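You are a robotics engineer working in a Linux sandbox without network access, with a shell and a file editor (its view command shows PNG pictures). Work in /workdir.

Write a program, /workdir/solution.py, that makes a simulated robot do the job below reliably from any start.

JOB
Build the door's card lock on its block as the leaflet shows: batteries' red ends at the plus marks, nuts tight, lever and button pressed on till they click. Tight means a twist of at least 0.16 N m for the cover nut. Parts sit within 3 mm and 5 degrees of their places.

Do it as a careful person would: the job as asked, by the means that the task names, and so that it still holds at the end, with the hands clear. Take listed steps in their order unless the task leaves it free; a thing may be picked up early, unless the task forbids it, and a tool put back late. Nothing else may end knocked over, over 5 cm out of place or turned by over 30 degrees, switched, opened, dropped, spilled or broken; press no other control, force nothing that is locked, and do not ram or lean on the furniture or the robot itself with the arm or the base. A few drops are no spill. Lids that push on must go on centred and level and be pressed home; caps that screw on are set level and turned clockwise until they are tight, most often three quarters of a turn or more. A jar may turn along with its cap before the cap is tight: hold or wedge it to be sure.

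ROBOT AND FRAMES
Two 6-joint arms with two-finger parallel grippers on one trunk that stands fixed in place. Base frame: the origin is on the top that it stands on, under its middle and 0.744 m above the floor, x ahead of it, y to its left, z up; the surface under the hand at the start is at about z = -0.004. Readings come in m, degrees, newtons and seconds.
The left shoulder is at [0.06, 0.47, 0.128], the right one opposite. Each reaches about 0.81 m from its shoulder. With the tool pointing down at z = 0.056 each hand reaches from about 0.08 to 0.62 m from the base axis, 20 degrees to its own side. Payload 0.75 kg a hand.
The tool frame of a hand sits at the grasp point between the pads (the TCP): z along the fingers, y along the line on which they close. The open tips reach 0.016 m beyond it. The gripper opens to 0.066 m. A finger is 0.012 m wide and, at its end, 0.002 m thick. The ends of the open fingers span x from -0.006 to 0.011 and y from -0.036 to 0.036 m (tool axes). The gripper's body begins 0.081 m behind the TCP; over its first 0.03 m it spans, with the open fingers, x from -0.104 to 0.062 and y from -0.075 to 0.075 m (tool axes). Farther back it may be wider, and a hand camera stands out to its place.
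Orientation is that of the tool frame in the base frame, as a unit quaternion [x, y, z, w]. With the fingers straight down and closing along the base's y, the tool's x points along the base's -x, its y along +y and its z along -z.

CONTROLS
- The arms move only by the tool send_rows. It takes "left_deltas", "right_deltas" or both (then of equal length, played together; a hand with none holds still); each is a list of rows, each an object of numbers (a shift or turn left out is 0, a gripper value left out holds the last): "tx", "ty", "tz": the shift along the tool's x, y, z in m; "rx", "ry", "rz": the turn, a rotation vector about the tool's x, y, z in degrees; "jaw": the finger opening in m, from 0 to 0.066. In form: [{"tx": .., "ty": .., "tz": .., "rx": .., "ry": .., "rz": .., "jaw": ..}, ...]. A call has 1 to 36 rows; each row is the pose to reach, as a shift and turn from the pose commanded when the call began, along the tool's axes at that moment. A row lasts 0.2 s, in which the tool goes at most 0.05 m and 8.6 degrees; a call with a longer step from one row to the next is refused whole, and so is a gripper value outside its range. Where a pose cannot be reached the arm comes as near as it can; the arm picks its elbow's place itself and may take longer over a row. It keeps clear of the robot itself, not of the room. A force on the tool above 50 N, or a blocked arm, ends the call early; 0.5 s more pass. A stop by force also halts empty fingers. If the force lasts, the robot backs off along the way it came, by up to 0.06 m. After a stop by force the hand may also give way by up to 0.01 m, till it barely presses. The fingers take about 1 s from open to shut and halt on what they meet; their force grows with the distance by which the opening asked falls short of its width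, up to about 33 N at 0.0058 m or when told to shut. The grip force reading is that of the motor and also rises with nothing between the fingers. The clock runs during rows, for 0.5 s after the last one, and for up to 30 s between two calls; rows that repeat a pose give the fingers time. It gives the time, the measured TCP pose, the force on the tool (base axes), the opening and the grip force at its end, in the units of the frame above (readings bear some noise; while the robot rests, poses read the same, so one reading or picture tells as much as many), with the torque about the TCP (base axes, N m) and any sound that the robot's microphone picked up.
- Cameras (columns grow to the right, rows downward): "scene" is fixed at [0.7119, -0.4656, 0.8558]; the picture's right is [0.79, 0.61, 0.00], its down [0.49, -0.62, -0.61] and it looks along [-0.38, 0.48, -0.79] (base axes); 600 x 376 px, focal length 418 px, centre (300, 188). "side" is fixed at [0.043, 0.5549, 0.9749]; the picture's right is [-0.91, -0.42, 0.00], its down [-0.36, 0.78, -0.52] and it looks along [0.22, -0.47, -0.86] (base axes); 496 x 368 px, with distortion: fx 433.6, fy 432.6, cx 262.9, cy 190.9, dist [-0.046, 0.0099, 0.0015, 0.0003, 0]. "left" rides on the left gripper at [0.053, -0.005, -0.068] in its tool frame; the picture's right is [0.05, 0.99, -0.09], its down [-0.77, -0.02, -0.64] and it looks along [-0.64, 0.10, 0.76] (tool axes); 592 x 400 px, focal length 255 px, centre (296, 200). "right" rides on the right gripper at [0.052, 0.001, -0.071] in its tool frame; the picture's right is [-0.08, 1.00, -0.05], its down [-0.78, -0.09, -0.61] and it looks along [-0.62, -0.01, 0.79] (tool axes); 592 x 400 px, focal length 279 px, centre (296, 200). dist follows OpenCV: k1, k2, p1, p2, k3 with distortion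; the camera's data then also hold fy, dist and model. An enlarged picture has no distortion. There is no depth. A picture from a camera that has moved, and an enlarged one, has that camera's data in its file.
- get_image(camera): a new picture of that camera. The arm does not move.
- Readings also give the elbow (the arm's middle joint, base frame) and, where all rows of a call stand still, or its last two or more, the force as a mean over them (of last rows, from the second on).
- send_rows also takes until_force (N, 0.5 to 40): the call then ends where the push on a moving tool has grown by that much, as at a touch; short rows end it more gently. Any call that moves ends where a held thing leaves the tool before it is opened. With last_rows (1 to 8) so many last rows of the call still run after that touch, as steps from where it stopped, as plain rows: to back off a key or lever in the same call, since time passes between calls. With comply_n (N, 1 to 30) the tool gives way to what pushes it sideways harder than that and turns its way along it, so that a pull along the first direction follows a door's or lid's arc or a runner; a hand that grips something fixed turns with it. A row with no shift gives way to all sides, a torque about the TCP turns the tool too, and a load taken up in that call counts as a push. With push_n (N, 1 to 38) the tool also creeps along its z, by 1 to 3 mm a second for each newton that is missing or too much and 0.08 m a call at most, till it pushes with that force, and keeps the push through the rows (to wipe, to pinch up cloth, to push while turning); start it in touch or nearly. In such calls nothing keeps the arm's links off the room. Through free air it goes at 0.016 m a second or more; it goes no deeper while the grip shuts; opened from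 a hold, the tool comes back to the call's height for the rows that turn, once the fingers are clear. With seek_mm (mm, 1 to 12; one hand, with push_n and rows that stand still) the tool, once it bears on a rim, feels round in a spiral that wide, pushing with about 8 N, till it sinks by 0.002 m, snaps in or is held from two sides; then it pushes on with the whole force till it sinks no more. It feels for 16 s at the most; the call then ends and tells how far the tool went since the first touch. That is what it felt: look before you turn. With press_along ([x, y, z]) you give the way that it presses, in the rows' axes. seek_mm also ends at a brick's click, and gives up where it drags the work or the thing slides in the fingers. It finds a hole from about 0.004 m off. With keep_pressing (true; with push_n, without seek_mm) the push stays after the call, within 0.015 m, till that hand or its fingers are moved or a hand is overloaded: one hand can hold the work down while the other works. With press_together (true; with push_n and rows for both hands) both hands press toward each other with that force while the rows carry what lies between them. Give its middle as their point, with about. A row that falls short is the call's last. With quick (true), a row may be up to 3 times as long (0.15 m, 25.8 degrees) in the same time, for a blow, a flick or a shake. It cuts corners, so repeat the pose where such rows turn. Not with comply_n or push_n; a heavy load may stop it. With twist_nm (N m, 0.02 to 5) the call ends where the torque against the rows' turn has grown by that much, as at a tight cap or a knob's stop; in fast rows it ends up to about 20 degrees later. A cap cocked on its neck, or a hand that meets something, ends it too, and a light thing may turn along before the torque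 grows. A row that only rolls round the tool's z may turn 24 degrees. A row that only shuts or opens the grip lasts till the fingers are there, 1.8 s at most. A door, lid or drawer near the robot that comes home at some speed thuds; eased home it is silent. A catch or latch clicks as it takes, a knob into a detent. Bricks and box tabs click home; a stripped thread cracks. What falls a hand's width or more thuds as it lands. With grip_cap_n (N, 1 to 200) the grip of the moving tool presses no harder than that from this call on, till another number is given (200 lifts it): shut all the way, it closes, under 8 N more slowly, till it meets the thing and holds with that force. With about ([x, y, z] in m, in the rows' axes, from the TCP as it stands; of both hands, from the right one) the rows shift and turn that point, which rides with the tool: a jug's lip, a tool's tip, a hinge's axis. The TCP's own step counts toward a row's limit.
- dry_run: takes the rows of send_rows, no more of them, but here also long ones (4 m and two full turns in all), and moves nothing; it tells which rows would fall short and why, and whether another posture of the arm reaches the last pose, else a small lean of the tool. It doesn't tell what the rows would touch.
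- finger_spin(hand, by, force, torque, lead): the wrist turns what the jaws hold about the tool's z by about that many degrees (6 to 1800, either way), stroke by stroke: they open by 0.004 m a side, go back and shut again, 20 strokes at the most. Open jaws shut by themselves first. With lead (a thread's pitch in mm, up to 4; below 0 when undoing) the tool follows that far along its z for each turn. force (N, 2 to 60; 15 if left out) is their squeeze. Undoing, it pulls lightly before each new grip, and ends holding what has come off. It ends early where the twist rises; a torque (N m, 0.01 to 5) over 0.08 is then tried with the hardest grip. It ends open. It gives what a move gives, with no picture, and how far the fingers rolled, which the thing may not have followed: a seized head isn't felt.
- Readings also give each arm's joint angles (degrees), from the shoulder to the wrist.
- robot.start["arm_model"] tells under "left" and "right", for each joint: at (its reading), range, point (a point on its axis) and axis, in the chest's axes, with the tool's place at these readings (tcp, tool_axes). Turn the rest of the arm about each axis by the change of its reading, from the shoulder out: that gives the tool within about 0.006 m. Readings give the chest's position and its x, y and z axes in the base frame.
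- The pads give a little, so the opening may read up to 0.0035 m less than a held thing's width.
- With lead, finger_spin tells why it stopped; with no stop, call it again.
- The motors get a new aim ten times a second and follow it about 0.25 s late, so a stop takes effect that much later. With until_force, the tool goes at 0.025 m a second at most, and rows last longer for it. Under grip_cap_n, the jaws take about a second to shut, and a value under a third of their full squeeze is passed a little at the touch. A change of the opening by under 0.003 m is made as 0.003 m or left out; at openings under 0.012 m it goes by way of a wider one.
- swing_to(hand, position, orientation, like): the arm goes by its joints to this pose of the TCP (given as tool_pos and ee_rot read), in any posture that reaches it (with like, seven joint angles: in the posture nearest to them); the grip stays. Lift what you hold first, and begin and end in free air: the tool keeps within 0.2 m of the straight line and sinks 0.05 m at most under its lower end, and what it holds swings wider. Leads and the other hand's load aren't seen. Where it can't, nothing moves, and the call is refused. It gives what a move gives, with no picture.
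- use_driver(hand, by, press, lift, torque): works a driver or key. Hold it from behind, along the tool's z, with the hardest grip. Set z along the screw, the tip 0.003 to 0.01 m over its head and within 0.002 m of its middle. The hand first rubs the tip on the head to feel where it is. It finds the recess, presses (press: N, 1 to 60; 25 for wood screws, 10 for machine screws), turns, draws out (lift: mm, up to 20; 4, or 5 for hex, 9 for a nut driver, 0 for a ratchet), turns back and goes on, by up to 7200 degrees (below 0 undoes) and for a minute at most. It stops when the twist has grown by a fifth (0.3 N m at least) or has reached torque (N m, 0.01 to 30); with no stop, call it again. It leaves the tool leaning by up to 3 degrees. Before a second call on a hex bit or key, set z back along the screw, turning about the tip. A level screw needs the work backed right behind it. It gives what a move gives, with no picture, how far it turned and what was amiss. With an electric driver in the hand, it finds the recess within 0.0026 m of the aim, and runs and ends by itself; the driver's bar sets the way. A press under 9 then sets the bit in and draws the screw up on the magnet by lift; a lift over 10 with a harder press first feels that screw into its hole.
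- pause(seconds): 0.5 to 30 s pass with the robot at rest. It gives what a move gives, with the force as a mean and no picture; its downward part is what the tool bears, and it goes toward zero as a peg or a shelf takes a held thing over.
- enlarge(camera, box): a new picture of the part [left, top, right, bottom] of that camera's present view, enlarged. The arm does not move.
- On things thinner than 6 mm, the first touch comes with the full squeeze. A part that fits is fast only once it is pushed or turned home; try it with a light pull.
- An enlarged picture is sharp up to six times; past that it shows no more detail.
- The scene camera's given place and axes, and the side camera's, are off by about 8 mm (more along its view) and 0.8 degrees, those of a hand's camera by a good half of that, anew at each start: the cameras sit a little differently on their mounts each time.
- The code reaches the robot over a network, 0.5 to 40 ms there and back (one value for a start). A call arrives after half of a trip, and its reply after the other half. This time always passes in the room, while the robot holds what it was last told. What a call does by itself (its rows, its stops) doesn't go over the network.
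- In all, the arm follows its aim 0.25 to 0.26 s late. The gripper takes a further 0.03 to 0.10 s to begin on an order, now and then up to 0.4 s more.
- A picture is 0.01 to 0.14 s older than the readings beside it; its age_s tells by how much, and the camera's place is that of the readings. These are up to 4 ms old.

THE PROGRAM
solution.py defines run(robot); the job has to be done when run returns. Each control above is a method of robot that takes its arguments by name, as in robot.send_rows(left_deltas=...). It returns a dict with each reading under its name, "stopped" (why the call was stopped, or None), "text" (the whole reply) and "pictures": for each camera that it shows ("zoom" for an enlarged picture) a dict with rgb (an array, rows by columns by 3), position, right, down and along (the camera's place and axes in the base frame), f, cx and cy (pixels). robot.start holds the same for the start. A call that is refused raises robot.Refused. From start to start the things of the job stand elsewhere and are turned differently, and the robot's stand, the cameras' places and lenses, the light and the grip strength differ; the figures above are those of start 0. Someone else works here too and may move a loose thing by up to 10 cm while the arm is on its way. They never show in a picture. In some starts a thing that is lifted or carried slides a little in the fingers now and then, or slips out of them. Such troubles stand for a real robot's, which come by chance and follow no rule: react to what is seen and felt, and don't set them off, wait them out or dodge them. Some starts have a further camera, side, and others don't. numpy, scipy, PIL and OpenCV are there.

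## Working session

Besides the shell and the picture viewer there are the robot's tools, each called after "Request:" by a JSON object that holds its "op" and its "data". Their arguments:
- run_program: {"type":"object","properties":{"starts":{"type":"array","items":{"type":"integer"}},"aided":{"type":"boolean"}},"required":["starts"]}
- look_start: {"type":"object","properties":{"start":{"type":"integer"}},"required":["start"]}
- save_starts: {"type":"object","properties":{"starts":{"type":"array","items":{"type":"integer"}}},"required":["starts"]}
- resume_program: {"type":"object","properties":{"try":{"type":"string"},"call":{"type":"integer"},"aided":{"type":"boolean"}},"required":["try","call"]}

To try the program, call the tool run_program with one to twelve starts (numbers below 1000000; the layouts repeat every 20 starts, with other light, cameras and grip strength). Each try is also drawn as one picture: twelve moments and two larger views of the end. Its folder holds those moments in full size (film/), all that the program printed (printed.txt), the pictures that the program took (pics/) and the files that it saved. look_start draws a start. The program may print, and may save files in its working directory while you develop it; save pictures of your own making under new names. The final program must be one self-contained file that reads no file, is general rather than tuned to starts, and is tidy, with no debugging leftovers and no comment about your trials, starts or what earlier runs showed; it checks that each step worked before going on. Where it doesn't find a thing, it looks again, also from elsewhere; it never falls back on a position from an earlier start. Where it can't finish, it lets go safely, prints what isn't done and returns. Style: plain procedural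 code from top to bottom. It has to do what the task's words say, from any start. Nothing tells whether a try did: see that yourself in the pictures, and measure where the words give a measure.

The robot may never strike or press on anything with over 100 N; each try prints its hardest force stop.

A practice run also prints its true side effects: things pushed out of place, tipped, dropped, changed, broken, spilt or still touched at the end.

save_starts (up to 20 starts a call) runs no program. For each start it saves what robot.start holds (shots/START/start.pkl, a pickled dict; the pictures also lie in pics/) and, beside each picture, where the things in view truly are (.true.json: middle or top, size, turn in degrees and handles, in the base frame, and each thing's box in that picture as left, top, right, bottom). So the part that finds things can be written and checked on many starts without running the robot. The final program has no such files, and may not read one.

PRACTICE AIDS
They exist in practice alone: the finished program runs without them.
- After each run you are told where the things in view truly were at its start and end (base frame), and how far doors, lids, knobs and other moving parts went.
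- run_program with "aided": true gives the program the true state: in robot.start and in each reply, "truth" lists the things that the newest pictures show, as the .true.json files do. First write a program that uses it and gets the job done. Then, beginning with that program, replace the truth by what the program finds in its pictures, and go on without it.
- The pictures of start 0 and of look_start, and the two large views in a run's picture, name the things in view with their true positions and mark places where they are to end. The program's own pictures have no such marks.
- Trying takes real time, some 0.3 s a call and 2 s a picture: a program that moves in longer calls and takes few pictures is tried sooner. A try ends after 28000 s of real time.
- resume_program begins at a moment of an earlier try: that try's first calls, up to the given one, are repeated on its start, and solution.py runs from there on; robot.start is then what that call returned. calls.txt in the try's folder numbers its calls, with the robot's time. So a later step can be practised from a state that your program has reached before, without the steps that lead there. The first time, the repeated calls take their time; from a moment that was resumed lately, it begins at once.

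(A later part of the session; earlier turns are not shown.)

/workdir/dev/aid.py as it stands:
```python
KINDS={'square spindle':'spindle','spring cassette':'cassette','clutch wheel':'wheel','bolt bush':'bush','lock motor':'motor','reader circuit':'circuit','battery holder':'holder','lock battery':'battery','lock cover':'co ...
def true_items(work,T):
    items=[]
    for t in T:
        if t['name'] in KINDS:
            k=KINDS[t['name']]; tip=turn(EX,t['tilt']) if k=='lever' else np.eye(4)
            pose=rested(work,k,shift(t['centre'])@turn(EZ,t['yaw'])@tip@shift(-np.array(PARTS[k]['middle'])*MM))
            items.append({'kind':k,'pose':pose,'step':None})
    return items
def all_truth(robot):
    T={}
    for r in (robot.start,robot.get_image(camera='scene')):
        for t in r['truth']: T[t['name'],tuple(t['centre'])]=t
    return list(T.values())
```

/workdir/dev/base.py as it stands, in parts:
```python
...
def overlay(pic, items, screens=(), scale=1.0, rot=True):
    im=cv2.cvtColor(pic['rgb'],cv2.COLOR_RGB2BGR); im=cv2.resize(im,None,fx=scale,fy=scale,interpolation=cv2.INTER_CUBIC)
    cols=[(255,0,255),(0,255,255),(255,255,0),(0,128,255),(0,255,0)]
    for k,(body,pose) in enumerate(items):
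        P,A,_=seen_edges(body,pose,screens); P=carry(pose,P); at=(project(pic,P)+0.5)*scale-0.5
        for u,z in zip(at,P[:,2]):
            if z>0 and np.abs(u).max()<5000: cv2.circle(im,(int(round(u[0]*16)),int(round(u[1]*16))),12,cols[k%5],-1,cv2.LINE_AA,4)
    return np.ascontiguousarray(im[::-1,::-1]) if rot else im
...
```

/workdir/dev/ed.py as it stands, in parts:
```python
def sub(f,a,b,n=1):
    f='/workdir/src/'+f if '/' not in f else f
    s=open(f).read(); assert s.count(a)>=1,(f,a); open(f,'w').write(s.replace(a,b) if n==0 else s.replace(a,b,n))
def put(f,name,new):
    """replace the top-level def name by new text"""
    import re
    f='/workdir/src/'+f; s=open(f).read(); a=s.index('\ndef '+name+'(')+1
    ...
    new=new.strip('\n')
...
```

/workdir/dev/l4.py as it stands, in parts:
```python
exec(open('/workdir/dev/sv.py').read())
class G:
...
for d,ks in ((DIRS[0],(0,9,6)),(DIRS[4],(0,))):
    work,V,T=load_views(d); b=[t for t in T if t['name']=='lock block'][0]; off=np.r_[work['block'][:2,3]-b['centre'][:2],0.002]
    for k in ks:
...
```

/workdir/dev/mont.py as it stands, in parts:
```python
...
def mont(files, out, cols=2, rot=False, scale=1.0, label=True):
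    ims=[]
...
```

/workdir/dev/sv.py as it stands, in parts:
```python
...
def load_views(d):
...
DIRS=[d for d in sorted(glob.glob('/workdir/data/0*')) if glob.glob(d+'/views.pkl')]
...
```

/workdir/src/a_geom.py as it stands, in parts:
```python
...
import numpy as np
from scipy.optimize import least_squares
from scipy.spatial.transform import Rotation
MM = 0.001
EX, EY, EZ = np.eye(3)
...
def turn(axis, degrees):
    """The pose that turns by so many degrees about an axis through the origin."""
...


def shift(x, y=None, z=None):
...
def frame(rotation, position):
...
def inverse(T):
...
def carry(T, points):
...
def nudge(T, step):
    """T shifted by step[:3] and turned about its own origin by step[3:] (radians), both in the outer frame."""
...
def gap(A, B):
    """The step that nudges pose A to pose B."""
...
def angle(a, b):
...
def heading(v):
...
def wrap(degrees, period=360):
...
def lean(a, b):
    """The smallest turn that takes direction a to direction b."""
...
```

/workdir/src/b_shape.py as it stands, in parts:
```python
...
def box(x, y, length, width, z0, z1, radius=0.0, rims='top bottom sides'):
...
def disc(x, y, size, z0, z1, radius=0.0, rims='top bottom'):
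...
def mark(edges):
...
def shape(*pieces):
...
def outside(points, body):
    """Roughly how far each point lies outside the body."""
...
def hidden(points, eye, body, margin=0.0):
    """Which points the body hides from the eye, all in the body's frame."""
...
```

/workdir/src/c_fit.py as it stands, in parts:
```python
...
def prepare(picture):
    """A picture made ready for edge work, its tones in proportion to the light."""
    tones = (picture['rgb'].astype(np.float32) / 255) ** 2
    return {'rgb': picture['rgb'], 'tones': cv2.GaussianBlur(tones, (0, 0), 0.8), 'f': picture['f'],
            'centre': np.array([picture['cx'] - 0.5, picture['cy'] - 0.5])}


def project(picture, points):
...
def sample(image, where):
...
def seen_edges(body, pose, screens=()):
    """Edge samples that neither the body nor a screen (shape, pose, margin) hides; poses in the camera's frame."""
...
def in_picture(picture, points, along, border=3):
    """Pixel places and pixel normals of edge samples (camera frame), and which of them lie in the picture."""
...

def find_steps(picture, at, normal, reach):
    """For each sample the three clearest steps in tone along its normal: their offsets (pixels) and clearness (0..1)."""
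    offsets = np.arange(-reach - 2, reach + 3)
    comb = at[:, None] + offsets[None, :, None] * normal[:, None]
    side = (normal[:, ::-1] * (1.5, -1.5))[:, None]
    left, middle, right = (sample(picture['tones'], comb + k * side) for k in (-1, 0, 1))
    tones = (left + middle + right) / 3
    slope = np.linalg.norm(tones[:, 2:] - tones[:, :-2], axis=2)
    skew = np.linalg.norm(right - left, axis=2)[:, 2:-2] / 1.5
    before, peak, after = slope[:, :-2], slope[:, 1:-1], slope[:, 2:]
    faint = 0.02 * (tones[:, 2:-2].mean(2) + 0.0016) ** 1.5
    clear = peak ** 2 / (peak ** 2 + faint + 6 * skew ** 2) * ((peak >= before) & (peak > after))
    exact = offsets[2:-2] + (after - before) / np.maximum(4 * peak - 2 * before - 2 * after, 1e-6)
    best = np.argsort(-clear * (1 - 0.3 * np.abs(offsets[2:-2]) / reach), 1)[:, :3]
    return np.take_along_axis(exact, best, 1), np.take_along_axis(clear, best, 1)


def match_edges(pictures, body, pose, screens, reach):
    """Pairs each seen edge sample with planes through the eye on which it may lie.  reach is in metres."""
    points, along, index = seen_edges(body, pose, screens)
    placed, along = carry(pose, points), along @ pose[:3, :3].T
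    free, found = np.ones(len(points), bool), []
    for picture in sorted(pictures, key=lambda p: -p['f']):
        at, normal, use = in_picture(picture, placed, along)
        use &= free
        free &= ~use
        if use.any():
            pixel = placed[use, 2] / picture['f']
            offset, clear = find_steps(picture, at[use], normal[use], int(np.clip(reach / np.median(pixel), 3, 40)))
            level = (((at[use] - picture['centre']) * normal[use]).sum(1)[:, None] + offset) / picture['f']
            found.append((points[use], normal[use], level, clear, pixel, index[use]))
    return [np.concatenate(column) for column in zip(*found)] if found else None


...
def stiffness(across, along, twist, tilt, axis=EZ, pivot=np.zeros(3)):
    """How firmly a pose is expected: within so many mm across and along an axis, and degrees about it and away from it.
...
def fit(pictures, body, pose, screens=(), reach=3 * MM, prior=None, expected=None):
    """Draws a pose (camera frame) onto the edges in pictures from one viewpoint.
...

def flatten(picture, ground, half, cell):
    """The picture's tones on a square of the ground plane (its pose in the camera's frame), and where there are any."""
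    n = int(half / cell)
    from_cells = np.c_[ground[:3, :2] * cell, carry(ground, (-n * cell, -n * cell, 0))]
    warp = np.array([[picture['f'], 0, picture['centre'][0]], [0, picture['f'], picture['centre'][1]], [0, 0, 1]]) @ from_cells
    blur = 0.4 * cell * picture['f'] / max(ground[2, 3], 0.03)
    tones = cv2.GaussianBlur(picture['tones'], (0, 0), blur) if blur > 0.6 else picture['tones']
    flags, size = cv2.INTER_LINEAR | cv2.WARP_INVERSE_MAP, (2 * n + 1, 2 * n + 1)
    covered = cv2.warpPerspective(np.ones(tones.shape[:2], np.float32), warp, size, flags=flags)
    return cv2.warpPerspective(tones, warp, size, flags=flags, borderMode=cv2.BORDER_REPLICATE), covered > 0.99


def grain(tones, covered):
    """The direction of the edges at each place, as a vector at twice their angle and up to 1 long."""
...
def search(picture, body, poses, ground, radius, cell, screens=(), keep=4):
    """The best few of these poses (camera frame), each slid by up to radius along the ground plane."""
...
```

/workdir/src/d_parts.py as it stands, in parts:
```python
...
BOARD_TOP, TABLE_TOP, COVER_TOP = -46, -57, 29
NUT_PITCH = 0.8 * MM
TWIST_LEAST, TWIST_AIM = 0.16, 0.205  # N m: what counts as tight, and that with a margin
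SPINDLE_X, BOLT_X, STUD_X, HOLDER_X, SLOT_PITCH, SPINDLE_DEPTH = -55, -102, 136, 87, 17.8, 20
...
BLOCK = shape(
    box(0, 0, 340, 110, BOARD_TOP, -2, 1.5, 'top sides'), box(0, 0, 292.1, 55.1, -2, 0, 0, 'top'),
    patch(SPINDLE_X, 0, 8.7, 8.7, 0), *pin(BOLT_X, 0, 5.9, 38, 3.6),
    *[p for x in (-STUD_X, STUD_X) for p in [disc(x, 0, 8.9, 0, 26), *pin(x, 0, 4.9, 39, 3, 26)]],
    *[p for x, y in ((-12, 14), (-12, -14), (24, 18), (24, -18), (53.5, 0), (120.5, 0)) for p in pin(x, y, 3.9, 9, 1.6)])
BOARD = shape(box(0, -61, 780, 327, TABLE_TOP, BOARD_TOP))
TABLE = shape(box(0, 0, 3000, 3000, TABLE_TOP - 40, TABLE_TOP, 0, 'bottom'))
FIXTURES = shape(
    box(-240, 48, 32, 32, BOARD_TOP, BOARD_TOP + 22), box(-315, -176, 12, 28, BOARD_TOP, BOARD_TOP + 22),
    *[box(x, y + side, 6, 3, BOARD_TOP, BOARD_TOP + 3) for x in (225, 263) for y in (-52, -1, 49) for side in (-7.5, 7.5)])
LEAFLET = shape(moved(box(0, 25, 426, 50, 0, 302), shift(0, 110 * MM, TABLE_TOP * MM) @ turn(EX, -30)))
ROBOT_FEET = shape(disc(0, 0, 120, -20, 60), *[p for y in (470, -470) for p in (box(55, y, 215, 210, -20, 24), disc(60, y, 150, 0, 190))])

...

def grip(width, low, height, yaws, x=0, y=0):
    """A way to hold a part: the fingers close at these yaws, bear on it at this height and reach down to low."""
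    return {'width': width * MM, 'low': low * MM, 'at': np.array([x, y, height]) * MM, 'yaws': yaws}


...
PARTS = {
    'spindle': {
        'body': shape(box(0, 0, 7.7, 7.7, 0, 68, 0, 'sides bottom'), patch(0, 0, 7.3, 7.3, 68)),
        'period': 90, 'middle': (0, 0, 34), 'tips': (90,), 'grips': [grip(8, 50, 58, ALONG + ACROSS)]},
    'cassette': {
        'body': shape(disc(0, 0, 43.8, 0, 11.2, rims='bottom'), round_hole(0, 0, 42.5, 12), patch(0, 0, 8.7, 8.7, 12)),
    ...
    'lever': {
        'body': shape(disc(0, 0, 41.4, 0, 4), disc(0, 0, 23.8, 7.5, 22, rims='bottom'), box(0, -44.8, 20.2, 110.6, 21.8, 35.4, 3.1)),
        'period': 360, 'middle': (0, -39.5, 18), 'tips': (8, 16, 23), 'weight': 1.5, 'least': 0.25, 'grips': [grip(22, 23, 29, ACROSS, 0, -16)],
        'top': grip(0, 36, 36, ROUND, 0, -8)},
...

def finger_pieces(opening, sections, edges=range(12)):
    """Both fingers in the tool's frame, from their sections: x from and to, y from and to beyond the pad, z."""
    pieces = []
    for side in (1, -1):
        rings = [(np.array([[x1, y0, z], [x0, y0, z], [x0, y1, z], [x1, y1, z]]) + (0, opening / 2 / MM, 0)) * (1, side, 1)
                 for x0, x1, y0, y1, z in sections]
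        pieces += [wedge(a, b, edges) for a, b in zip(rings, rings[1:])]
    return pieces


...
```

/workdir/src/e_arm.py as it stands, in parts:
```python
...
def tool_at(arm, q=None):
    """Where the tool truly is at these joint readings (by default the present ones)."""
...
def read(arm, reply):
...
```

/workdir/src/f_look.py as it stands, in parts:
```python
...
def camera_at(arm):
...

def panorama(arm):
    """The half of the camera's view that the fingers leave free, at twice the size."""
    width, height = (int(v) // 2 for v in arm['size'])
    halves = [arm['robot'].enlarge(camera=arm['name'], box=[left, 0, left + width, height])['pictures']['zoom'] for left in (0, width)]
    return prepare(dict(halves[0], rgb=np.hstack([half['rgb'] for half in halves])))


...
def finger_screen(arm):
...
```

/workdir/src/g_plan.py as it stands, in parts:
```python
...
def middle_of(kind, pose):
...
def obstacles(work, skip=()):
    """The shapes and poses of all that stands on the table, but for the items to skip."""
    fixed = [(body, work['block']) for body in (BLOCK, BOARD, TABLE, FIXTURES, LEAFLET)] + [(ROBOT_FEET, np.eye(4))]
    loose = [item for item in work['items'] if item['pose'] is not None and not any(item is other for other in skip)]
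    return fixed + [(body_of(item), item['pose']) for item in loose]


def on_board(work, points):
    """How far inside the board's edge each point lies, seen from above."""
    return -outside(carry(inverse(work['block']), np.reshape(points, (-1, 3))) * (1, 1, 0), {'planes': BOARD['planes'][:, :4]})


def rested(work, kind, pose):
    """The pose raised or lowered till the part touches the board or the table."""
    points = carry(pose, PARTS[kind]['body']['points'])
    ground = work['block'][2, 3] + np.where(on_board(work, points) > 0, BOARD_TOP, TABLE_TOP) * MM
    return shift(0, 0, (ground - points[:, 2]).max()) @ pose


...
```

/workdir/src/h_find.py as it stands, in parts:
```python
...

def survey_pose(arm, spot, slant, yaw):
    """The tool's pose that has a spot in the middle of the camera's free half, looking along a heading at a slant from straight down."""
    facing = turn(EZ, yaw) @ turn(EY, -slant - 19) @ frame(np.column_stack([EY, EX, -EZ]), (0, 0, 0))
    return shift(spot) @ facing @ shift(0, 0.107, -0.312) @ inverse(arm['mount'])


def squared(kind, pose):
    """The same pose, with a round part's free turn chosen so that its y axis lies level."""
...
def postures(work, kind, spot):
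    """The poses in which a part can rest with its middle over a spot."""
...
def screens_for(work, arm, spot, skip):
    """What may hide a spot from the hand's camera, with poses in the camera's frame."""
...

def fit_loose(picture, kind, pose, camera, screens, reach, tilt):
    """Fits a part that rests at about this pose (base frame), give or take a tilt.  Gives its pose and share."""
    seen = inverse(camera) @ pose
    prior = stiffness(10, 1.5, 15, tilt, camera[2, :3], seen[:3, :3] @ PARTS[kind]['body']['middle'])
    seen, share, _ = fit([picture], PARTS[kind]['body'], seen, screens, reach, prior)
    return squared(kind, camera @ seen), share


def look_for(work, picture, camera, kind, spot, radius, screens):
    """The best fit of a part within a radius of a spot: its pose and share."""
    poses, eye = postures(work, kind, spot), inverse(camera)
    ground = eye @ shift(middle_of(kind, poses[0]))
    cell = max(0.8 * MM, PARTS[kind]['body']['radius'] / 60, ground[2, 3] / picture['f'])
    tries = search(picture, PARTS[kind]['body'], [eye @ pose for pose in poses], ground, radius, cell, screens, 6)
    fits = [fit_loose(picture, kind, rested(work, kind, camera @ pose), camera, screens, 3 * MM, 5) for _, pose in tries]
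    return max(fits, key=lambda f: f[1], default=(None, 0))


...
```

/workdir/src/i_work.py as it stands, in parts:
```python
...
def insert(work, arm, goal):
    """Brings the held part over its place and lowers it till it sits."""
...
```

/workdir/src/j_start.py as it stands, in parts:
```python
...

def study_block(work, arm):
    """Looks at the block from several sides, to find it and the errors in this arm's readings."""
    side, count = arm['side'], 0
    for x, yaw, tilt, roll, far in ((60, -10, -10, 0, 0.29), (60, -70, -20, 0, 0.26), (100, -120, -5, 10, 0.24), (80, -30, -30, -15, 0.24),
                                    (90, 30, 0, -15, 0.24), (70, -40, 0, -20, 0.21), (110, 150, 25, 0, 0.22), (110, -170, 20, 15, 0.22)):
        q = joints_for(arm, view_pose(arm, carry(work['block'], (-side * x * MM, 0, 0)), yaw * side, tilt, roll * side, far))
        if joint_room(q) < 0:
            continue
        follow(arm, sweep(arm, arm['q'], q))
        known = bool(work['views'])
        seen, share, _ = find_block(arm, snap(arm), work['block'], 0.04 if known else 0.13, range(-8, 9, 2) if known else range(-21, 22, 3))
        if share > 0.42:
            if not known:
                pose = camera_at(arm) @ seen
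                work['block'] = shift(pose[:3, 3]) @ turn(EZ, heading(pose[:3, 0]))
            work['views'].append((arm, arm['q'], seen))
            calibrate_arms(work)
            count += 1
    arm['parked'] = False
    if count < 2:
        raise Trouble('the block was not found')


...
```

View /workdir/v/a.png

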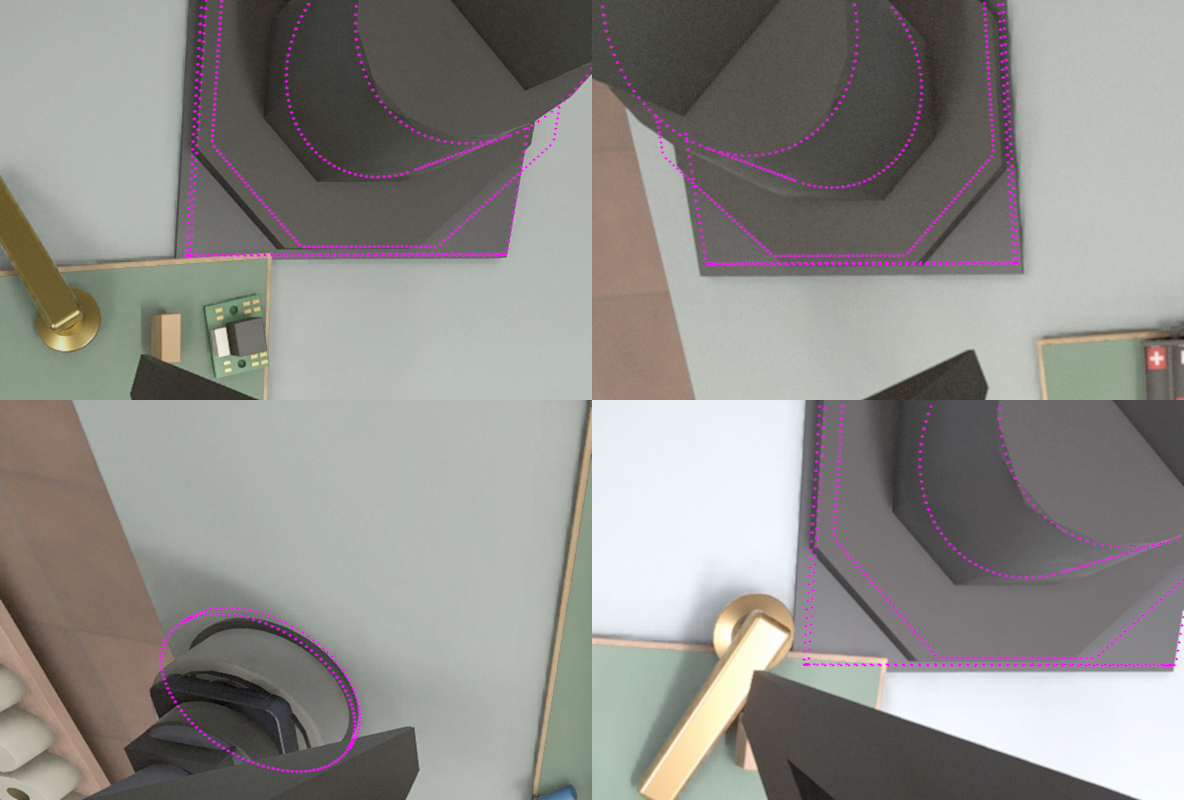

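```bash
cd /workdir && cp -r src src_ctx4
python3 - <<'E'
import sys; sys.path.insert(0,'dev')
from ed import *
sub('a_geom.py','from scipy.optimize import least_squares','from scipy.optimize import least_squares, linprog\nfrom scipy.spatial import cKDTree')
sub('d_parts.py',"BOARD = shape(box(0, -61, 780, 327, TABLE_TOP, BOARD_TOP))","BOARD = shape(box(0, -60, 778, 328, TABLE_TOP, BOARD_TOP))")
sub('d_parts.py',"box(-240, 48, 32, 32, BOARD_TOP, BOARD_TOP + 22), box(-315, -176, 12, 28, BOARD_TOP, BOARD_TOP + 22),","box(*SPINDLE_STAND, 32, 32, BOARD_TOP, BOARD_TOP + 22), box(-316, -175, 12, 30, BOARD_TOP, BOARD_TOP + 22),")
sub('d_parts.py',"for x in (225, 263) for y in (-52, -1, 49)","for x in (226, 264) for y in (-50, 0, 50)")
sub('d_parts.py',"NUT_PITCH = 0.8 * MM\n","SPINDLE_STAND = (-240, 50)\nNUT_PITCH = 0.8 * MM\n")
sub('d_parts.py',"ROBOT_FEET = shape(disc(0, 0, 120, -20, 60), *[p for y in (470, -470) for p in (box(55, y, 215, 210, -20, 24), disc(60, y, 150, 0, 190))])",
"""ROBOT_FEET = shape(disc(0, 0, 116, -20, 170), *[p for y in (470, -470) for p in (
    box(60, y, 218, 218, -20, 2), disc(60, y, 218, 0, 14), disc(60, y, 136, 0, 75), disc(60, y, 116, 75, 170))])""")
sub('d_parts.py',"""        'body': shape(disc(0, 0, 41.4, 0, 4), disc(0, 0, 23.8, 7.5, 22, rims='bottom'), box(0, -44.8, 20.2, 110.6, 21.8, 35.4, 3.1)),
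        'period': 360, 'middle': (0, -39.5, 18), 'tips': (8, 16, 23), 'weight': 1.5, 'least': 0.25, 'grips'""",
"""        'body': lever_shape(), 'period': 360, 'middle': (0, -39.5, 18), 'tips': (8, 16, 23), 'weight': 1.5, 'grips'""")
sub('d_parts.py',"def grip(width",'''def lever_shape():
    """The lever mirrors too much to be fitted by its tones, so it goes by hue; its short ends count twice."""
    handle = box(0, -44.4, 21.2, 110.3, 22, 36, 3)
    ends = mark(handle['edges'][np.abs(handle['edges'][:, 3]) > 0.9])
    return dict(shape(disc(0, 0, 42, 0, 3.4), disc(0, 0, 24, 8, 22, rims=''), handle, ends), by='hues')


def grip(width''')
sub('d_parts.py',"def finger_pieces(",'''def dots(xs, ys, z):
    return np.array([(x, y, z) for x in xs for y in ys]) * MM


# Shares of red, green and blue light, and points of each part that show them.
HUES = {'red': (0.72, 0.13, 0.15), 'brass': (0.55, 0.34, 0.11), 'blue': (0.1, 0.27, 0.63), 'plain': (0.33, 0.35, 0.32), 'green': (0.23, 0.51, 0.26)}
PAINT = {
    'spindle': [('plain', dots((-1, 1), (-1, 1), 68))],
    'cassette': [('plain', dots((-12, 12), (-12, 0, 12), 12))],
    'bush': [('red', dots((-6, 6), (-5, 0, 5), 9))],
    'wheel': [('plain', dots((-8, 8), (-7, 0, 7), 12))],
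    'motor': [('brass', dots((-7, 7), (-17, 17), 5.8)), ('plain', dots((-5, 5), (-3, 3), 21))],
    'circuit': [('green', dots((-15,), (-8, 8), 4)), ('green', dots((14,), (-18, 18), 4)), ('plain', dots((-6, 2), (-6, 6), 17))],
    'holder': [('red', dots((13, 21), (-21, -14.5, 14.5, 21), 4)), ('plain', dots((-4, 4), (-18, 0, 18), 4))],
    'battery': [('blue', dots((-20, -12, -4, 4), (0,), 7)), ('red', dots((17, 20), (-2, 2), 10))],
    'cover': [('brass', dots((-120, -80, -35, 90, 115), (-18, 18), 31)), ('plain', dots((0, 20, 40, 60), (-10, 10), 42))],
    'nut': [('plain', dots((-4, 4), (-4, 0, 4), 11))],
    'lever': [('brass', dots((-6, 6), (-92, -70, -48, -26, 0), 30))],
    'button': [('brass', dots((-7, 7), (-6, 0, 6), 17))],
}


def finger_pieces(''')
sub('c_fit.py','''    tones = (picture['rgb'].astype(np.float32) / 255) ** 2
    return {'rgb': picture['rgb'], 'tones': cv2.GaussianBlur(tones, (0, 0), 0.8), 'f': picture['f'],
            'centre': np.array([picture['cx'] - 0.5, picture['cy'] - 0.5])}''','''    tones = cv2.GaussianBlur((picture['rgb'].astype(np.float32) / 255) ** 2, (0, 0), 0.8)
    return {'rgb': picture['rgb'], 'tones': tones, 'hues': (tones + 0.002) / (tones.sum(2, keepdims=True) + 0.006), 'f': picture['f'],
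            'centre': np.array([picture['cx'] - 0.5, picture['cy'] - 0.5])}''')
sub('c_fit.py',"def find_steps(picture, at","def find_steps(image, at")
sub('c_fit.py',"(sample(picture['tones'], comb + k * side)","(sample(image, comb + k * side)")
sub('c_fit.py',"offset, clear = find_steps(picture, at[use], normal[use], int(np.clip(reach / np.median(pixel), 3, 40)))",
"pixels = int(np.clip(reach / np.median(pixel), 3, 40))\n            offset, clear = find_steps(picture[body.get('by', 'tones')], at[use], normal[use], pixels)")
sub('c_fit.py',"def flatten(",'''def fit_widely(picture, body, pose, screens, scatter, prior, count=8):
    """The best of several fits that start up to about scatter (m) away from a pose: its pose and share."""
    swing = np.degrees(1.5 * scatter / body['radius'])
    spread = np.linalg.inv(prior + stiffness(scatter / MM, scatter / MM, swing, swing))
    starts = np.random.default_rng(0).multivariate_normal(np.zeros(6), spread, count // 2)
    fits = [fit([picture], body, nudge(pose, start), screens, 2.5 * MM, prior, pose)[:2] for start in (np.zeros(6), *starts, *-starts)]
    return max(fits, key=lambda f: f[1] - 0.005 * gap(pose, f[0]) @ prior @ gap(pose, f[0]))


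def flatten(''')
put('f_look.py','panorama','''
def side_by_side(left, right):
    """Two adjoining pictures as one, with the brighter one dimmed to match the other."""
    a, b = left[:, -2:].astype(float), right[:, :2].astype(float)
    usable = (np.maximum(a, b) < 245) & (np.minimum(a, b) > 20)
    gain = np.median(a[usable] / b[usable]) if usable.any() else 1
    return np.hstack([left * min(1 / gain, 1), right * min(gain, 1)]).astype(np.uint8)


def panorama(arm):
    """The half of the camera's view that the fingers leave free, at twice the size."""
    width, height = (int(v) // 2 for v in arm['size'])
    left, right = (arm['robot'].enlarge(camera=arm['name'], box=[x, 0, x + width, height])['pictures']['zoom'] for x in (0, width))
    return prepare(dict(left, rgb=side_by_side(left['rgb'], right['rgb'])))
''')
sub('g_plan.py',"fixed = [(body, work['block']) for body in (BLOCK, BOARD, TABLE, FIXTURES, LEAFLET)] + [(ROBOT_FEET, np.eye(4))]",
"fixed = [(body, work['board']) for body in (BOARD, TABLE, FIXTURES, LEAFLET)] + [(BLOCK, work['block']), (ROBOT_FEET, np.eye(4))]")
sub('g_plan.py',"-outside(carry(inverse(work['block']), np.reshape","-outside(carry(inverse(work['board']), np.reshape")
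sub('g_plan.py',"ground = work['block'][2, 3] +","ground = work['board'][2, 3] +")
sub('j_start.py',"        study_block(work, arm)\n","        study_block(work, arm)\n        work['board'] = work['block']\n")
put('h_find.py','fit_loose','''
def settled(work, kind, pose):
    """The pose in which a part comes to rest from about this one, or None if it would fall far over."""
    points, middle = carry(pose, PARTS[kind]['body']['points']), middle_of(kind, pose)
    ground = np.full(len(points), work['board'][2, 3] + TABLE_TOP * MM)
    for body, place in ((BOARD, work['board']), (FIXTURES, work['board']), (BLOCK, work['block'])):
        for planes in body['planes']:
            top = place[2, 3] + planes[planes[:, 2].argmax(), 3]
            over = outside(carry(inverse(place), points), {'planes': planes[None, planes[:, 2] == 0]}) < 0
            ground = np.where(over & (points[:, 2] > top - 6 * MM), np.maximum(ground, top), ground)
    levers = np.c_[np.ones(len(points)), points[:, :2] - middle[:2]]
    lowest = linprog([1, 0, 0], -levers / MM, (points[:, 2] - ground) / MM, bounds=[(-0.01, 0.01), (-0.2, 0.2), (-0.2, 0.2)])
    if not lowest.success or np.abs(lowest.x[1:]).max() > 0.199:
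        return None
    rise, slope_x, slope_y = lowest.x
    return shift(middle + rise * EZ) @ lean(EZ, np.array([-slope_x, -slope_y, 1])) @ shift(-middle) @ pose


def hue_at(picture, pixels):
    """The names of the hues at some pixels; 'glare' where the picture is burnt out."""
    hues, tones = (sample(picture[key], pixels[None])[0] for key in ('hues', 'tones'))
    nearest = np.linalg.norm(hues[:, None] - np.array(list(HUES.values())), axis=2).argmin(1)
    return np.where(tones.min(1) > 0.8 * picture['tones'][::8, ::8].max(), 'glare', np.array(list(HUES))[nearest])


def paint_share(picture, kind, seen):
    """How well a part at this pose (camera frame) has its colours, from 0 to 1."""
    names = [(hue_at(picture, project(picture, carry(seen, points))), hue) for hue, points in PAINT[kind]]
    return np.mean([np.mean((found == hue) + (found == 'glare') * (1 if hue == 'plain' else 0.7)) for found, hue in names])


def fit_loose(picture, kind, pose, camera, screens, reach, tilt):
    """Fits a part that rests at about this pose (base frame), give or take a tilt.  Gives its pose and a score up to 1."""
    body, seen = PARTS[kind]['body'], inverse(camera) @ pose
    prior = stiffness(10, 1.5, 15, tilt, camera[2, :3], seen[:3, :3] @ body['middle'])
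    seen, share, _ = fit([picture], body, seen, screens, reach, prior)
    points, along, _ = seen_edges(body, seen, screens)
    in_view = in_picture(picture, carry(seen, points), along @ seen[:3, :3].T)[2].sum() / max(len(seen_edges(body, seen)[0]), 1)
    return squared(kind, camera @ seen), share * (0.4 + 0.6 * paint_share(picture, kind, seen)) * min(in_view / 0.6, 1)
''')
put('h_find.py','look_for','''
def look_for(work, picture, camera, kind, spot, radius, screens, keep=6):
    """The best fit of a part within a radius of a spot: its pose and score."""
    poses, eye = postures(work, kind, spot), inverse(camera)
    ground = eye @ shift(middle_of(kind, poses[0]))
    cell = max(0.8 * MM, PARTS[kind]['body']['radius'] / 60, ground[2, 3] / picture['f'], radius / 40)
    tries = search(picture, PARTS[kind]['body'], [eye @ pose for pose in poses], ground, radius, cell, screens, 30)
    tries = sorted(tries, key=lambda t: -t[0] * (0.4 + 0.6 * paint_share(picture, kind, t[1])))[:keep]
    fits = [fit_loose(picture, kind, rested(work, kind, camera @ pose), camera, screens, max(3 * MM, 2 * cell), 5) for _, pose in tries]
    return max(fits, key=lambda f: f[1], default=(None, 0))


def at_height(eye, points, height):
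    """Where the sight lines to some points pass a height."""
    return eye + (points - eye) * (height - eye[2]) / (points[..., 2:] - eye[2])


def behind(eye, points, body, pose, margin):
    return hidden(carry(inverse(pose), points), carry(inverse(pose), eye), body, margin)


def stray_edges(work, arm, picture):
    """Edges in a picture that nothing known accounts for, as points on the board's plane."""
    camera, level = camera_at(arm), work['board'][2, 3] + BOARD_TOP * MM
    rows, columns = np.nonzero(np.linalg.norm(grain(picture['tones'], np.ones((1, 1)))[::2, ::2], axis=2) > 0.4)
    sights = np.c_[(np.c_[columns, rows] * 2 - picture['centre']) / picture['f'], np.ones(len(rows))]
    eye, points = camera[:3, 3], at_height(camera[:3, 3], carry(camera, sights[np.abs(sights[:, 0]) > 0.008]), level)
    points = points[(np.abs(points[:, :2] - (0.36, 0)) < (0.33, 0.6)).all(1)]
    points = points[(on_board(work, points) > 7 * MM) | ~behind(eye, points, BOARD, work['board'], 4 * MM)]
    for body, pose in [(finger_screen(arm)[0], tool_at(arm))] + obstacles(work)[2:]:
        points = points[~behind(eye, points, body, pose, (12 if body is ROBOT_FEET else 4) * MM)]
    return points


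def identify(work, arm, picture, point, kinds):
    """Which of these kinds of part is seen towards a point on the board's plane: its kind, pose and score."""
    camera, best = camera_at(arm), (None, None, 0)
    hues = hue_at(picture, project(picture, carry(inverse(camera), point + dots(range(-24, 25, 4), range(-24, 25, 4), 0))))
    for kind in kinds:
        if (hues == PAINT[kind][0][0]).sum() >= 2 or PAINT[kind][0][0] == 'plain':
            spot = at_height(camera[:3, 3], point, point[2] + PARTS[kind]['middle'][2] * MM)
            screens = screens_for(work, arm, spot, ())
            pose, score = look_for(work, picture, camera, kind, spot, PARTS[kind]['body']['radius'], screens, 3)
            if score > 0.12:
                again = look_for(work, picture, camera, kind, middle_of(kind, pose), 10 * MM, screens, 3)
                best = max(best, (kind, pose, score), (kind, *again), key=lambda b: b[2])
    return best


def sightings(work, arm, picture, kinds):
    """The parts of these kinds that a picture shows beside what is known, each with its kind, pose and score."""
    points, eye, found = stray_edges(work, arm, picture), camera_at(arm)[:3, 3], []
    if 'spindle' in kinds:
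        spot = carry(work['board'], np.r_[SPINDLE_STAND, 0] * MM)
        found.append(('spindle', *look_for(work, picture, camera_at(arm), 'spindle', spot, 5 * MM, screens_for(work, arm, spot, ()))))
    for _ in range(16):
        crowd = cKDTree(points).query_ball_point(points, 14 * MM, return_length=True)
        if crowd.max(initial=0) < 16:
            break
        near = np.linalg.norm(points - points[crowd.argmax()], axis=1) < 20 * MM
        found.append(identify(work, arm, picture, points[near].mean(0), kinds))
        kind, pose, score = found[-1]
        accounted = behind(eye, points, PARTS[kind]['body'], pose, 5 * MM) if score > LIKELY else near
        points = points[~(accounted if accounted.sum() > 8 else near)]
    return [sighting for sighting in found if sighting[2] > 0.1]
''')
sub('h_find.py',"def survey_pose","LIKELY, SURE = 0.3, 0.45\n\n\ndef survey_pose")
E
cat > dev/d1.py <<'E'
exec(open('/workdir/dev/sv.py').read())
R=[]
for d in DIRS:
    if len(sys.argv)>1 and d[-2:] not in sys.argv[1:]: continue
    work,V,T=load_views(d); b=[t for t in T if t['name']=='lock block'][0]
    X=work['block']@inverse(shift(*b['centre'][:2],work['block'][2,3])@turn(EZ,b['yaw']))
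    TT=[(KINDS[t['name']],carry(X,t['centre']),t) for t in T if t['name'] in KINDS]
    t0=time.process_time(); got={}; bad=[]
    for v in V:
        if v['tag']!='pan': continue
        S=sightings(work,v['a'],v['pic'],list(PARTS)); eye=inverse(v['camera'])
        im=overlay(v['pic'],[(PARTS[k]['body'],eye@p) for k,p,s in S],[],rot=False)
        for u in project(v['pic'],carry(eye,stray_edges(work,v['a'],v['pic']))): im[int(u[1])%400,int(u[0])%1184]=(0,0,255)
        for k,p,s in S:
            m=middle_of(k,p); u=project(v['pic'],carry(eye,m)); cv2.putText(im,'%s %.2f'%(k,s),(int(u[0])-30,int(u[1])-22),0,.45,(255,255,255),1)
            i=min(range(len(TT)),key=lambda i:np.linalg.norm((TT[i][1]-m)[:2])+(TT[i][0]!=k))
            ok=TT[i][0]==k and np.linalg.norm((TT[i][1]-m)[:2])<0.012
            if ok: got.setdefault(i,[]).append('%.2f/%d/%d'%(s,angle(p[:3,2],EZ),wrap(heading(p[:3,0])-TT[i][2]['yaw'],PARTS[k]['period'] or 1)))
            elif s>0.2: bad.append('%s:%s %.2f'%(v['file'][:3],k,s))
        cv2.imwrite(f'/workdir/v/d{d[-2:]}_{v["file"][:3]}.jpg',im)
    print(d[-2:],'cpu %.0f'%(time.process_time()-t0),'FALSE',bad)
    print('   '+' | '.join(f"{k}({t['tilt']}) "+' '.join(sorted(got.get(i,[]))[::-1][:3]) for i,(k,c,t) in enumerate(TT)),flush=True)
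E
export OMP_NUM_THREADS=1 OPENBLAS_NUM_THREADS=1; (timeout 560 python3 dev/d1.py 40 > /tmp/a.txt 2>&1 & timeout 560 python3 dev/d1.py 50 > /tmp/b.txt 2>&1; wait); cat /tmp/a.txt /tmp/b.txt
```

```text
40 cpu 496 FALSE ['v00:nut 0.50', 'v00:spindle 0.55', 'v00:spindle 0.53', 'v00:spindle 0.47', 'v00:nut 0.49', 'v00:nut 0.48', 'v00:nut 0.60', 'v00:nut 0.58', 'v00:spindle 0.41', 'v00:nut 0.64', 'v00:nut 0.50', 'v00:nut 0.37', 'v02:spindle 0.50', 'v02:nut 0.64', 'v02:spindle 0.50', 'v02:nut 0.63', 'v02:nut 0.49', 'v02:button 0.52', 'v02:nut 0.63', 'v03:spindle 0.31', 'v03:spindle 0.50', 'v03:spindle 0.53', 'v03:nut 0.33', 'v03:bush 0.43', 'v03:bush 0.48', 'v03:spindle 0.27', 'v03:spindle 0.49', 'v03:bush 0.44', 'v03:bush 0.43', 'v03:bush 0.49', 'v03:bush 0.44', 'v04:spindle 0.24', 'v04:spindle 0.32', 'v04:spindle 0.48', 'v04:nut 0.22', 'v04:nut 0.48', 'v04:spindle 0.40', 'v04:spindle 0.42', 'v04:nut 0.52', 'v04:spindle 0.40', 'v04:spindle 0.32', 'v05:nut 0.44', 'v05:spindle 0.23', 'v05:button 0.24', 'v05:spindle 0.42', 'v05:spindle 0.32', 'v05:spindle 0.35', 'v06:nut 0.78', 'v06:nut 0.52', 'v06:cover 0.43', 'v06:cover 0.43', 'v06:cover 0.43', 'v06:nut 0.35', 'v06:cover 0.43', 'v07:nut 0.47', 'v07:bush 0.48', 'v07:nut 0.49', 'v07:nut 0.45', 'v07:bush 0.55', 'v07:nut 0.47', 'v07:bush 0.56', 'v07:nut 0.48', 'v07:nut 0.58', 'v07:bush 0.55', 'v08:spindle 0.36', 'v08:button 0.27', 'v08:spindle 0.36', 'v08:nut 0.51', 'v08:button 0.46', 'v08:nut 0.65', 'v08:spindle 0.35', 'v08:nut 0.26', 'v08:spindle 0.30', 'v08:nut 0.69', 'v08:spindle 0.33', 'v08:spindle 0.36', 'v09:nut 0.67', 'v09:nut 0.44', 'v09:nut 0.36', 'v09:nut 0.71', 'v09:nut 0.67', 'v09:nut 0.70', 'v09:spindle 0.33', 'v09:nut 0.43', 'v09:nut 0.54', 'v09:spindle 0.41', 'v09:spindle 0.32', 'v09:spindle 0.31', 'v09:spindle 0.32',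 'v09:spindle 0.31', 'v10:nut 0.58', 'v10:nut 0.47', 'v10:spindle 0.41', 'v10:spindle 0.40', 'v10:nut 0.25', 'v11:spindle 0.36', 'v11:spindle 0.44', 'v11:spindle 0.44', 'v11:spindle 0.48', 'v11:spindle 0.48', 'v11:nut 0.39', 'v11:spindle 0.32', 'v11:spindle 0.32', 'v11:spindle 0.33', 'v11:spindle 0.34', 'v11:nut 0.27', 'v11:spindle 0.42', 'v11:spindle 0.42', 'v13:spindle 0.37', 'v13:spindle 0.25', 'v13:spindle 0.25', 'v13:spindle 0.22', 'v13:spindle 0.22', 'v13:spindle 0.22', 'v13:nut 0.41', 'v13:nut 0.50', 'v13:nut 0.58', 'v13:nut 0.43', 'v13:nut 0.59', 'v13:nut 0.62', 'v13:nut 0.62']
   spindle(0) 0.59/0/1 0.49/2/2 0.46/0/2 | cassette(17) 0.71/14/0 0.59/15/0 0.59/15/0 | wheel(0) 0.68/0/3 0.66/0/3 | bush(0) 0.78/0/0 0.70/0/0 0.67/0/0 | motor(0) 0.64/0/0 | circuit(0) 0.45/0/0 0.45/0/0 0.43/0/0 | holder(0) 0.45/0/0 | battery(11) 0.45/0/0 | battery(11) 0.48/0/0 | battery(11) 0.66/0/0 0.66/0/0 0.42/0/0 | cover(0) 0.76/0/0 0.76/0/0 0.76/0/0 | nut(0) 0.35/0/0 0.32/89/0 | nut(87)  | button(0)  | lever(23) 0.48/26/0 0.41/23/0 0.40/20/0
50 cpu 455 FALSE ['v00:nut 0.69', 'v00:nut 0.71', 'v00:nut 0.73', 'v00:spindle 0.63', 'v00:nut 0.44', 'v00:bush 0.49', 'v00:nut 0.33', 'v00:button 0.33', 'v00:nut 0.52', 'v00:spindle 0.21', 'v00:nut 0.34', 'v00:nut 0.35', 'v00:nut 0.46', 'v00:nut 0.51', 'v00:nut 0.55', 'v01:nut 0.53', 'v01:nut 0.51', 'v01:nut 0.71', 'v01:spindle 0.52', 'v01:spindle 0.42', 'v01:spindle 0.66', 'v01:nut 0.54', 'v01:spindle 0.59', 'v01:spindle 0.57', 'v01:nut 0.52', 'v01:spindle 0.46', 'v03:nut 0.60', 'v03:button 0.59', 'v03:nut 0.46', 'v04:motor 0.29', 'v04:motor 0.29', 'v04:nut 0.50', 'v04:nut 0.61', 'v04:nut 0.55', 'v04:nut 0.63', 'v04:nut 0.54', 'v05:nut 0.56', 'v05:nut 0.57', 'v05:nut 0.57', 'v05:nut 0.58', 'v05:nut 0.56', 'v05:nut 0.56', 'v05:nut 0.56', 'v05:nut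 0.56', 'v05:nut 0.58', 'v05:nut 0.54', 'v05:nut 0.56', 'v05:nut 0.75', 'v05:spindle 0.34', 'v05:nut 0.31', 'v05:nut 0.57', 'v05:nut 0.26', 'v06:spindle 0.37', 'v06:spindle 0.36', 'v06:spindle 0.39', 'v06:spindle 0.39', 'v06:nut 0.28', 'v06:cover 0.34', 'v06:cover 0.34', 'v06:spindle 0.33', 'v07:nut 0.23', 'v07:nut 0.56', 'v07:spindle 0.33', 'v07:spindle 0.40', 'v07:spindle 0.39', 'v07:spindle 0.39', 'v07:nut 0.24', 'v07:spindle 0.25', 'v07:spindle 0.37', 'v09:nut 0.63', 'v09:nut 0.59', 'v09:nut 0.55', 'v09:nut 0.61', 'v09:nut 0.59', 'v09:nut 0.58', 'v09:nut 0.66', 'v09:nut 0.55', 'v09:nut 0.59', 'v09:nut 0.59', 'v09:spindle 0.26', 'v09:spindle 0.23', 'v09:spindle 0.23', 'v10:nut 0.36', 'v10:motor 0.24', 'v10:nut 0.21', 'v10:motor 0.21', 'v10:nut 0.22', 'v10:nut 0.22', 'v10:nut 0.26', 'v11:spindle 0.40', 'v11:spindle 0.38', 'v11:nut 0.33', 'v11:nut 0.37', 'v11:nut 0.33', 'v11:nut 0.49', 'v11:nut 0.34', 'v11:nut 0.35', 'v11:spindle 0.28', 'v11:spindle 0.31', 'v11:spindle 0.33', 'v11:nut 0.37', 'v11:nut 0.37', 'v12:cover 0.29', 'v13:nut 0.56', 'v13:nut 0.56', 'v13:nut 0.54', 'v13:nut 0.47', 'v13:nut 0.54', 'v13:nut 0.23', 'v13:nut 0.27', 'v13:nut 0.65', 'v13:nut 0.32', 'v13:spindle 0.24', 'v13:nut 0.55']
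   spindle(0) 0.58/0/1 0.58/0/0 0.58/0/0 | cassette(0) 0.48/0/1 0.48/0/1 | wheel(0) 0.38/1/3 | bush(0) 0.75/0/0 0.71/3/0 | motor(0) 0.60/3/0 | circuit(16) 0.34/15/0 | holder(12) 0.54/12/0 0.54/11/0 0.50/12/0 | battery(11) 0.50/0/0 0.49/0/-1 | battery(4) 0.64/1/0 0.64/1/0 0.55/0/0 | battery(11) 0.59/0/0 0.51/0/0 0.47/0/0 | cover(0) 0.58/1/0 0.58/1/0 0.58/1/0 | nut(0) 0.56/1/0 0.41/0/0 0.40/1/0 | nut(0) 0.40/0/0 0.39/127/0 0.38/125/0 | button(0)  | lever(0) 0.47/3/0 0.46/1/0 0.46/1/0
```

```bash
cd /workdir && python3 dev/mont.py v/a.png v/d40_v00.jpg v/d40_v03.jpg v/d40_v11.jpg -c 1
```

```text
(no output)
```

View /workdir/v/a.png

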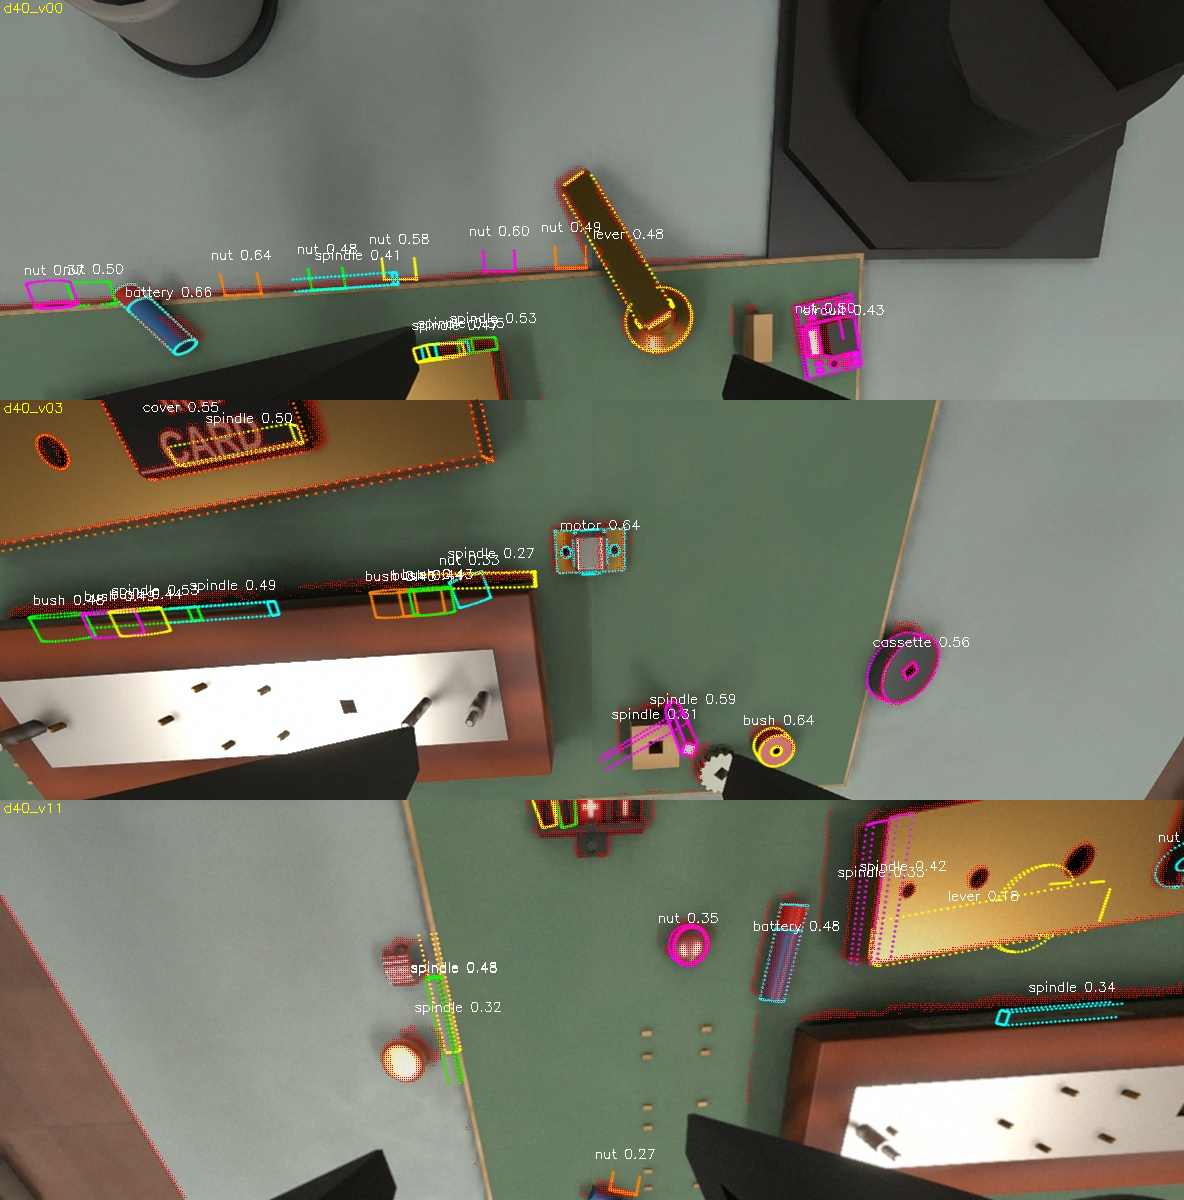

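```bash
cd /workdir && cat > dev/l5.py <<'E'
exec(open('/workdir/dev/sv.py').read())
ims=[]
for d in DIRS:
    work,V,T=load_views(d)
    for v in V:
        if v['tag']!='button': continue
        t=[t for t in v['truth']+T if t['name']=='bolt button'][0]; sc=[finger_screen(v['a'])]; out=[]
        for by in ('tones','hues'):
            PARTS['button']['body']['by']=by
            p,s=look_for(work,v['pic'],v['camera'],'button',np.array(t['centre']),0.014,sc); out+=[round(s,2),round(angle(p[:3,2],EZ)),round(paint_share(v['pic'],'button',inverse(v['camera'])@p),2)]
        print(d[-2:],t['tilt'],*out)
        u=project(v['pic'],carry(inverse(v['camera']),middle_of('button',p)))
        ims.append(cv2.getRectSubPix(overlay(v['pic'],[(PARTS['button']['body'],inverse(v['camera'])@p)],sc,rot=False,scale=1.2),(260,260),tuple(u*1.2)))
mont(ims,'v/a.png',6)
E
python3 dev/l5.py
```

```text
40 0 0.44 0 0.52 0.33 1 0.52
41 0 0.5 1 1.0 0.48 2 1.0
43 0 0.49 3 1.0 0.53 2 1.0
45 0 0.45 3 0.83 0.47 2 0.83
45 0 0.69 1 1.0 0.82 0 1.0Traceback (most recent call last):
  File "/workdir/dev/l5.py", line 10, in <module>
    p,s=look_for(work,v['pic'],v['camera'],'button',np.array(t['centre']),0.014,sc); out+=[round(s,2),round(angle(p[:3,2],EZ)),round(paint_share(v['pic'],'button',inverse(v['camera'])@p),2)]
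                                                                                                                  ~^^^^^^
TypeError: 'NoneType' object is not subscriptable
```

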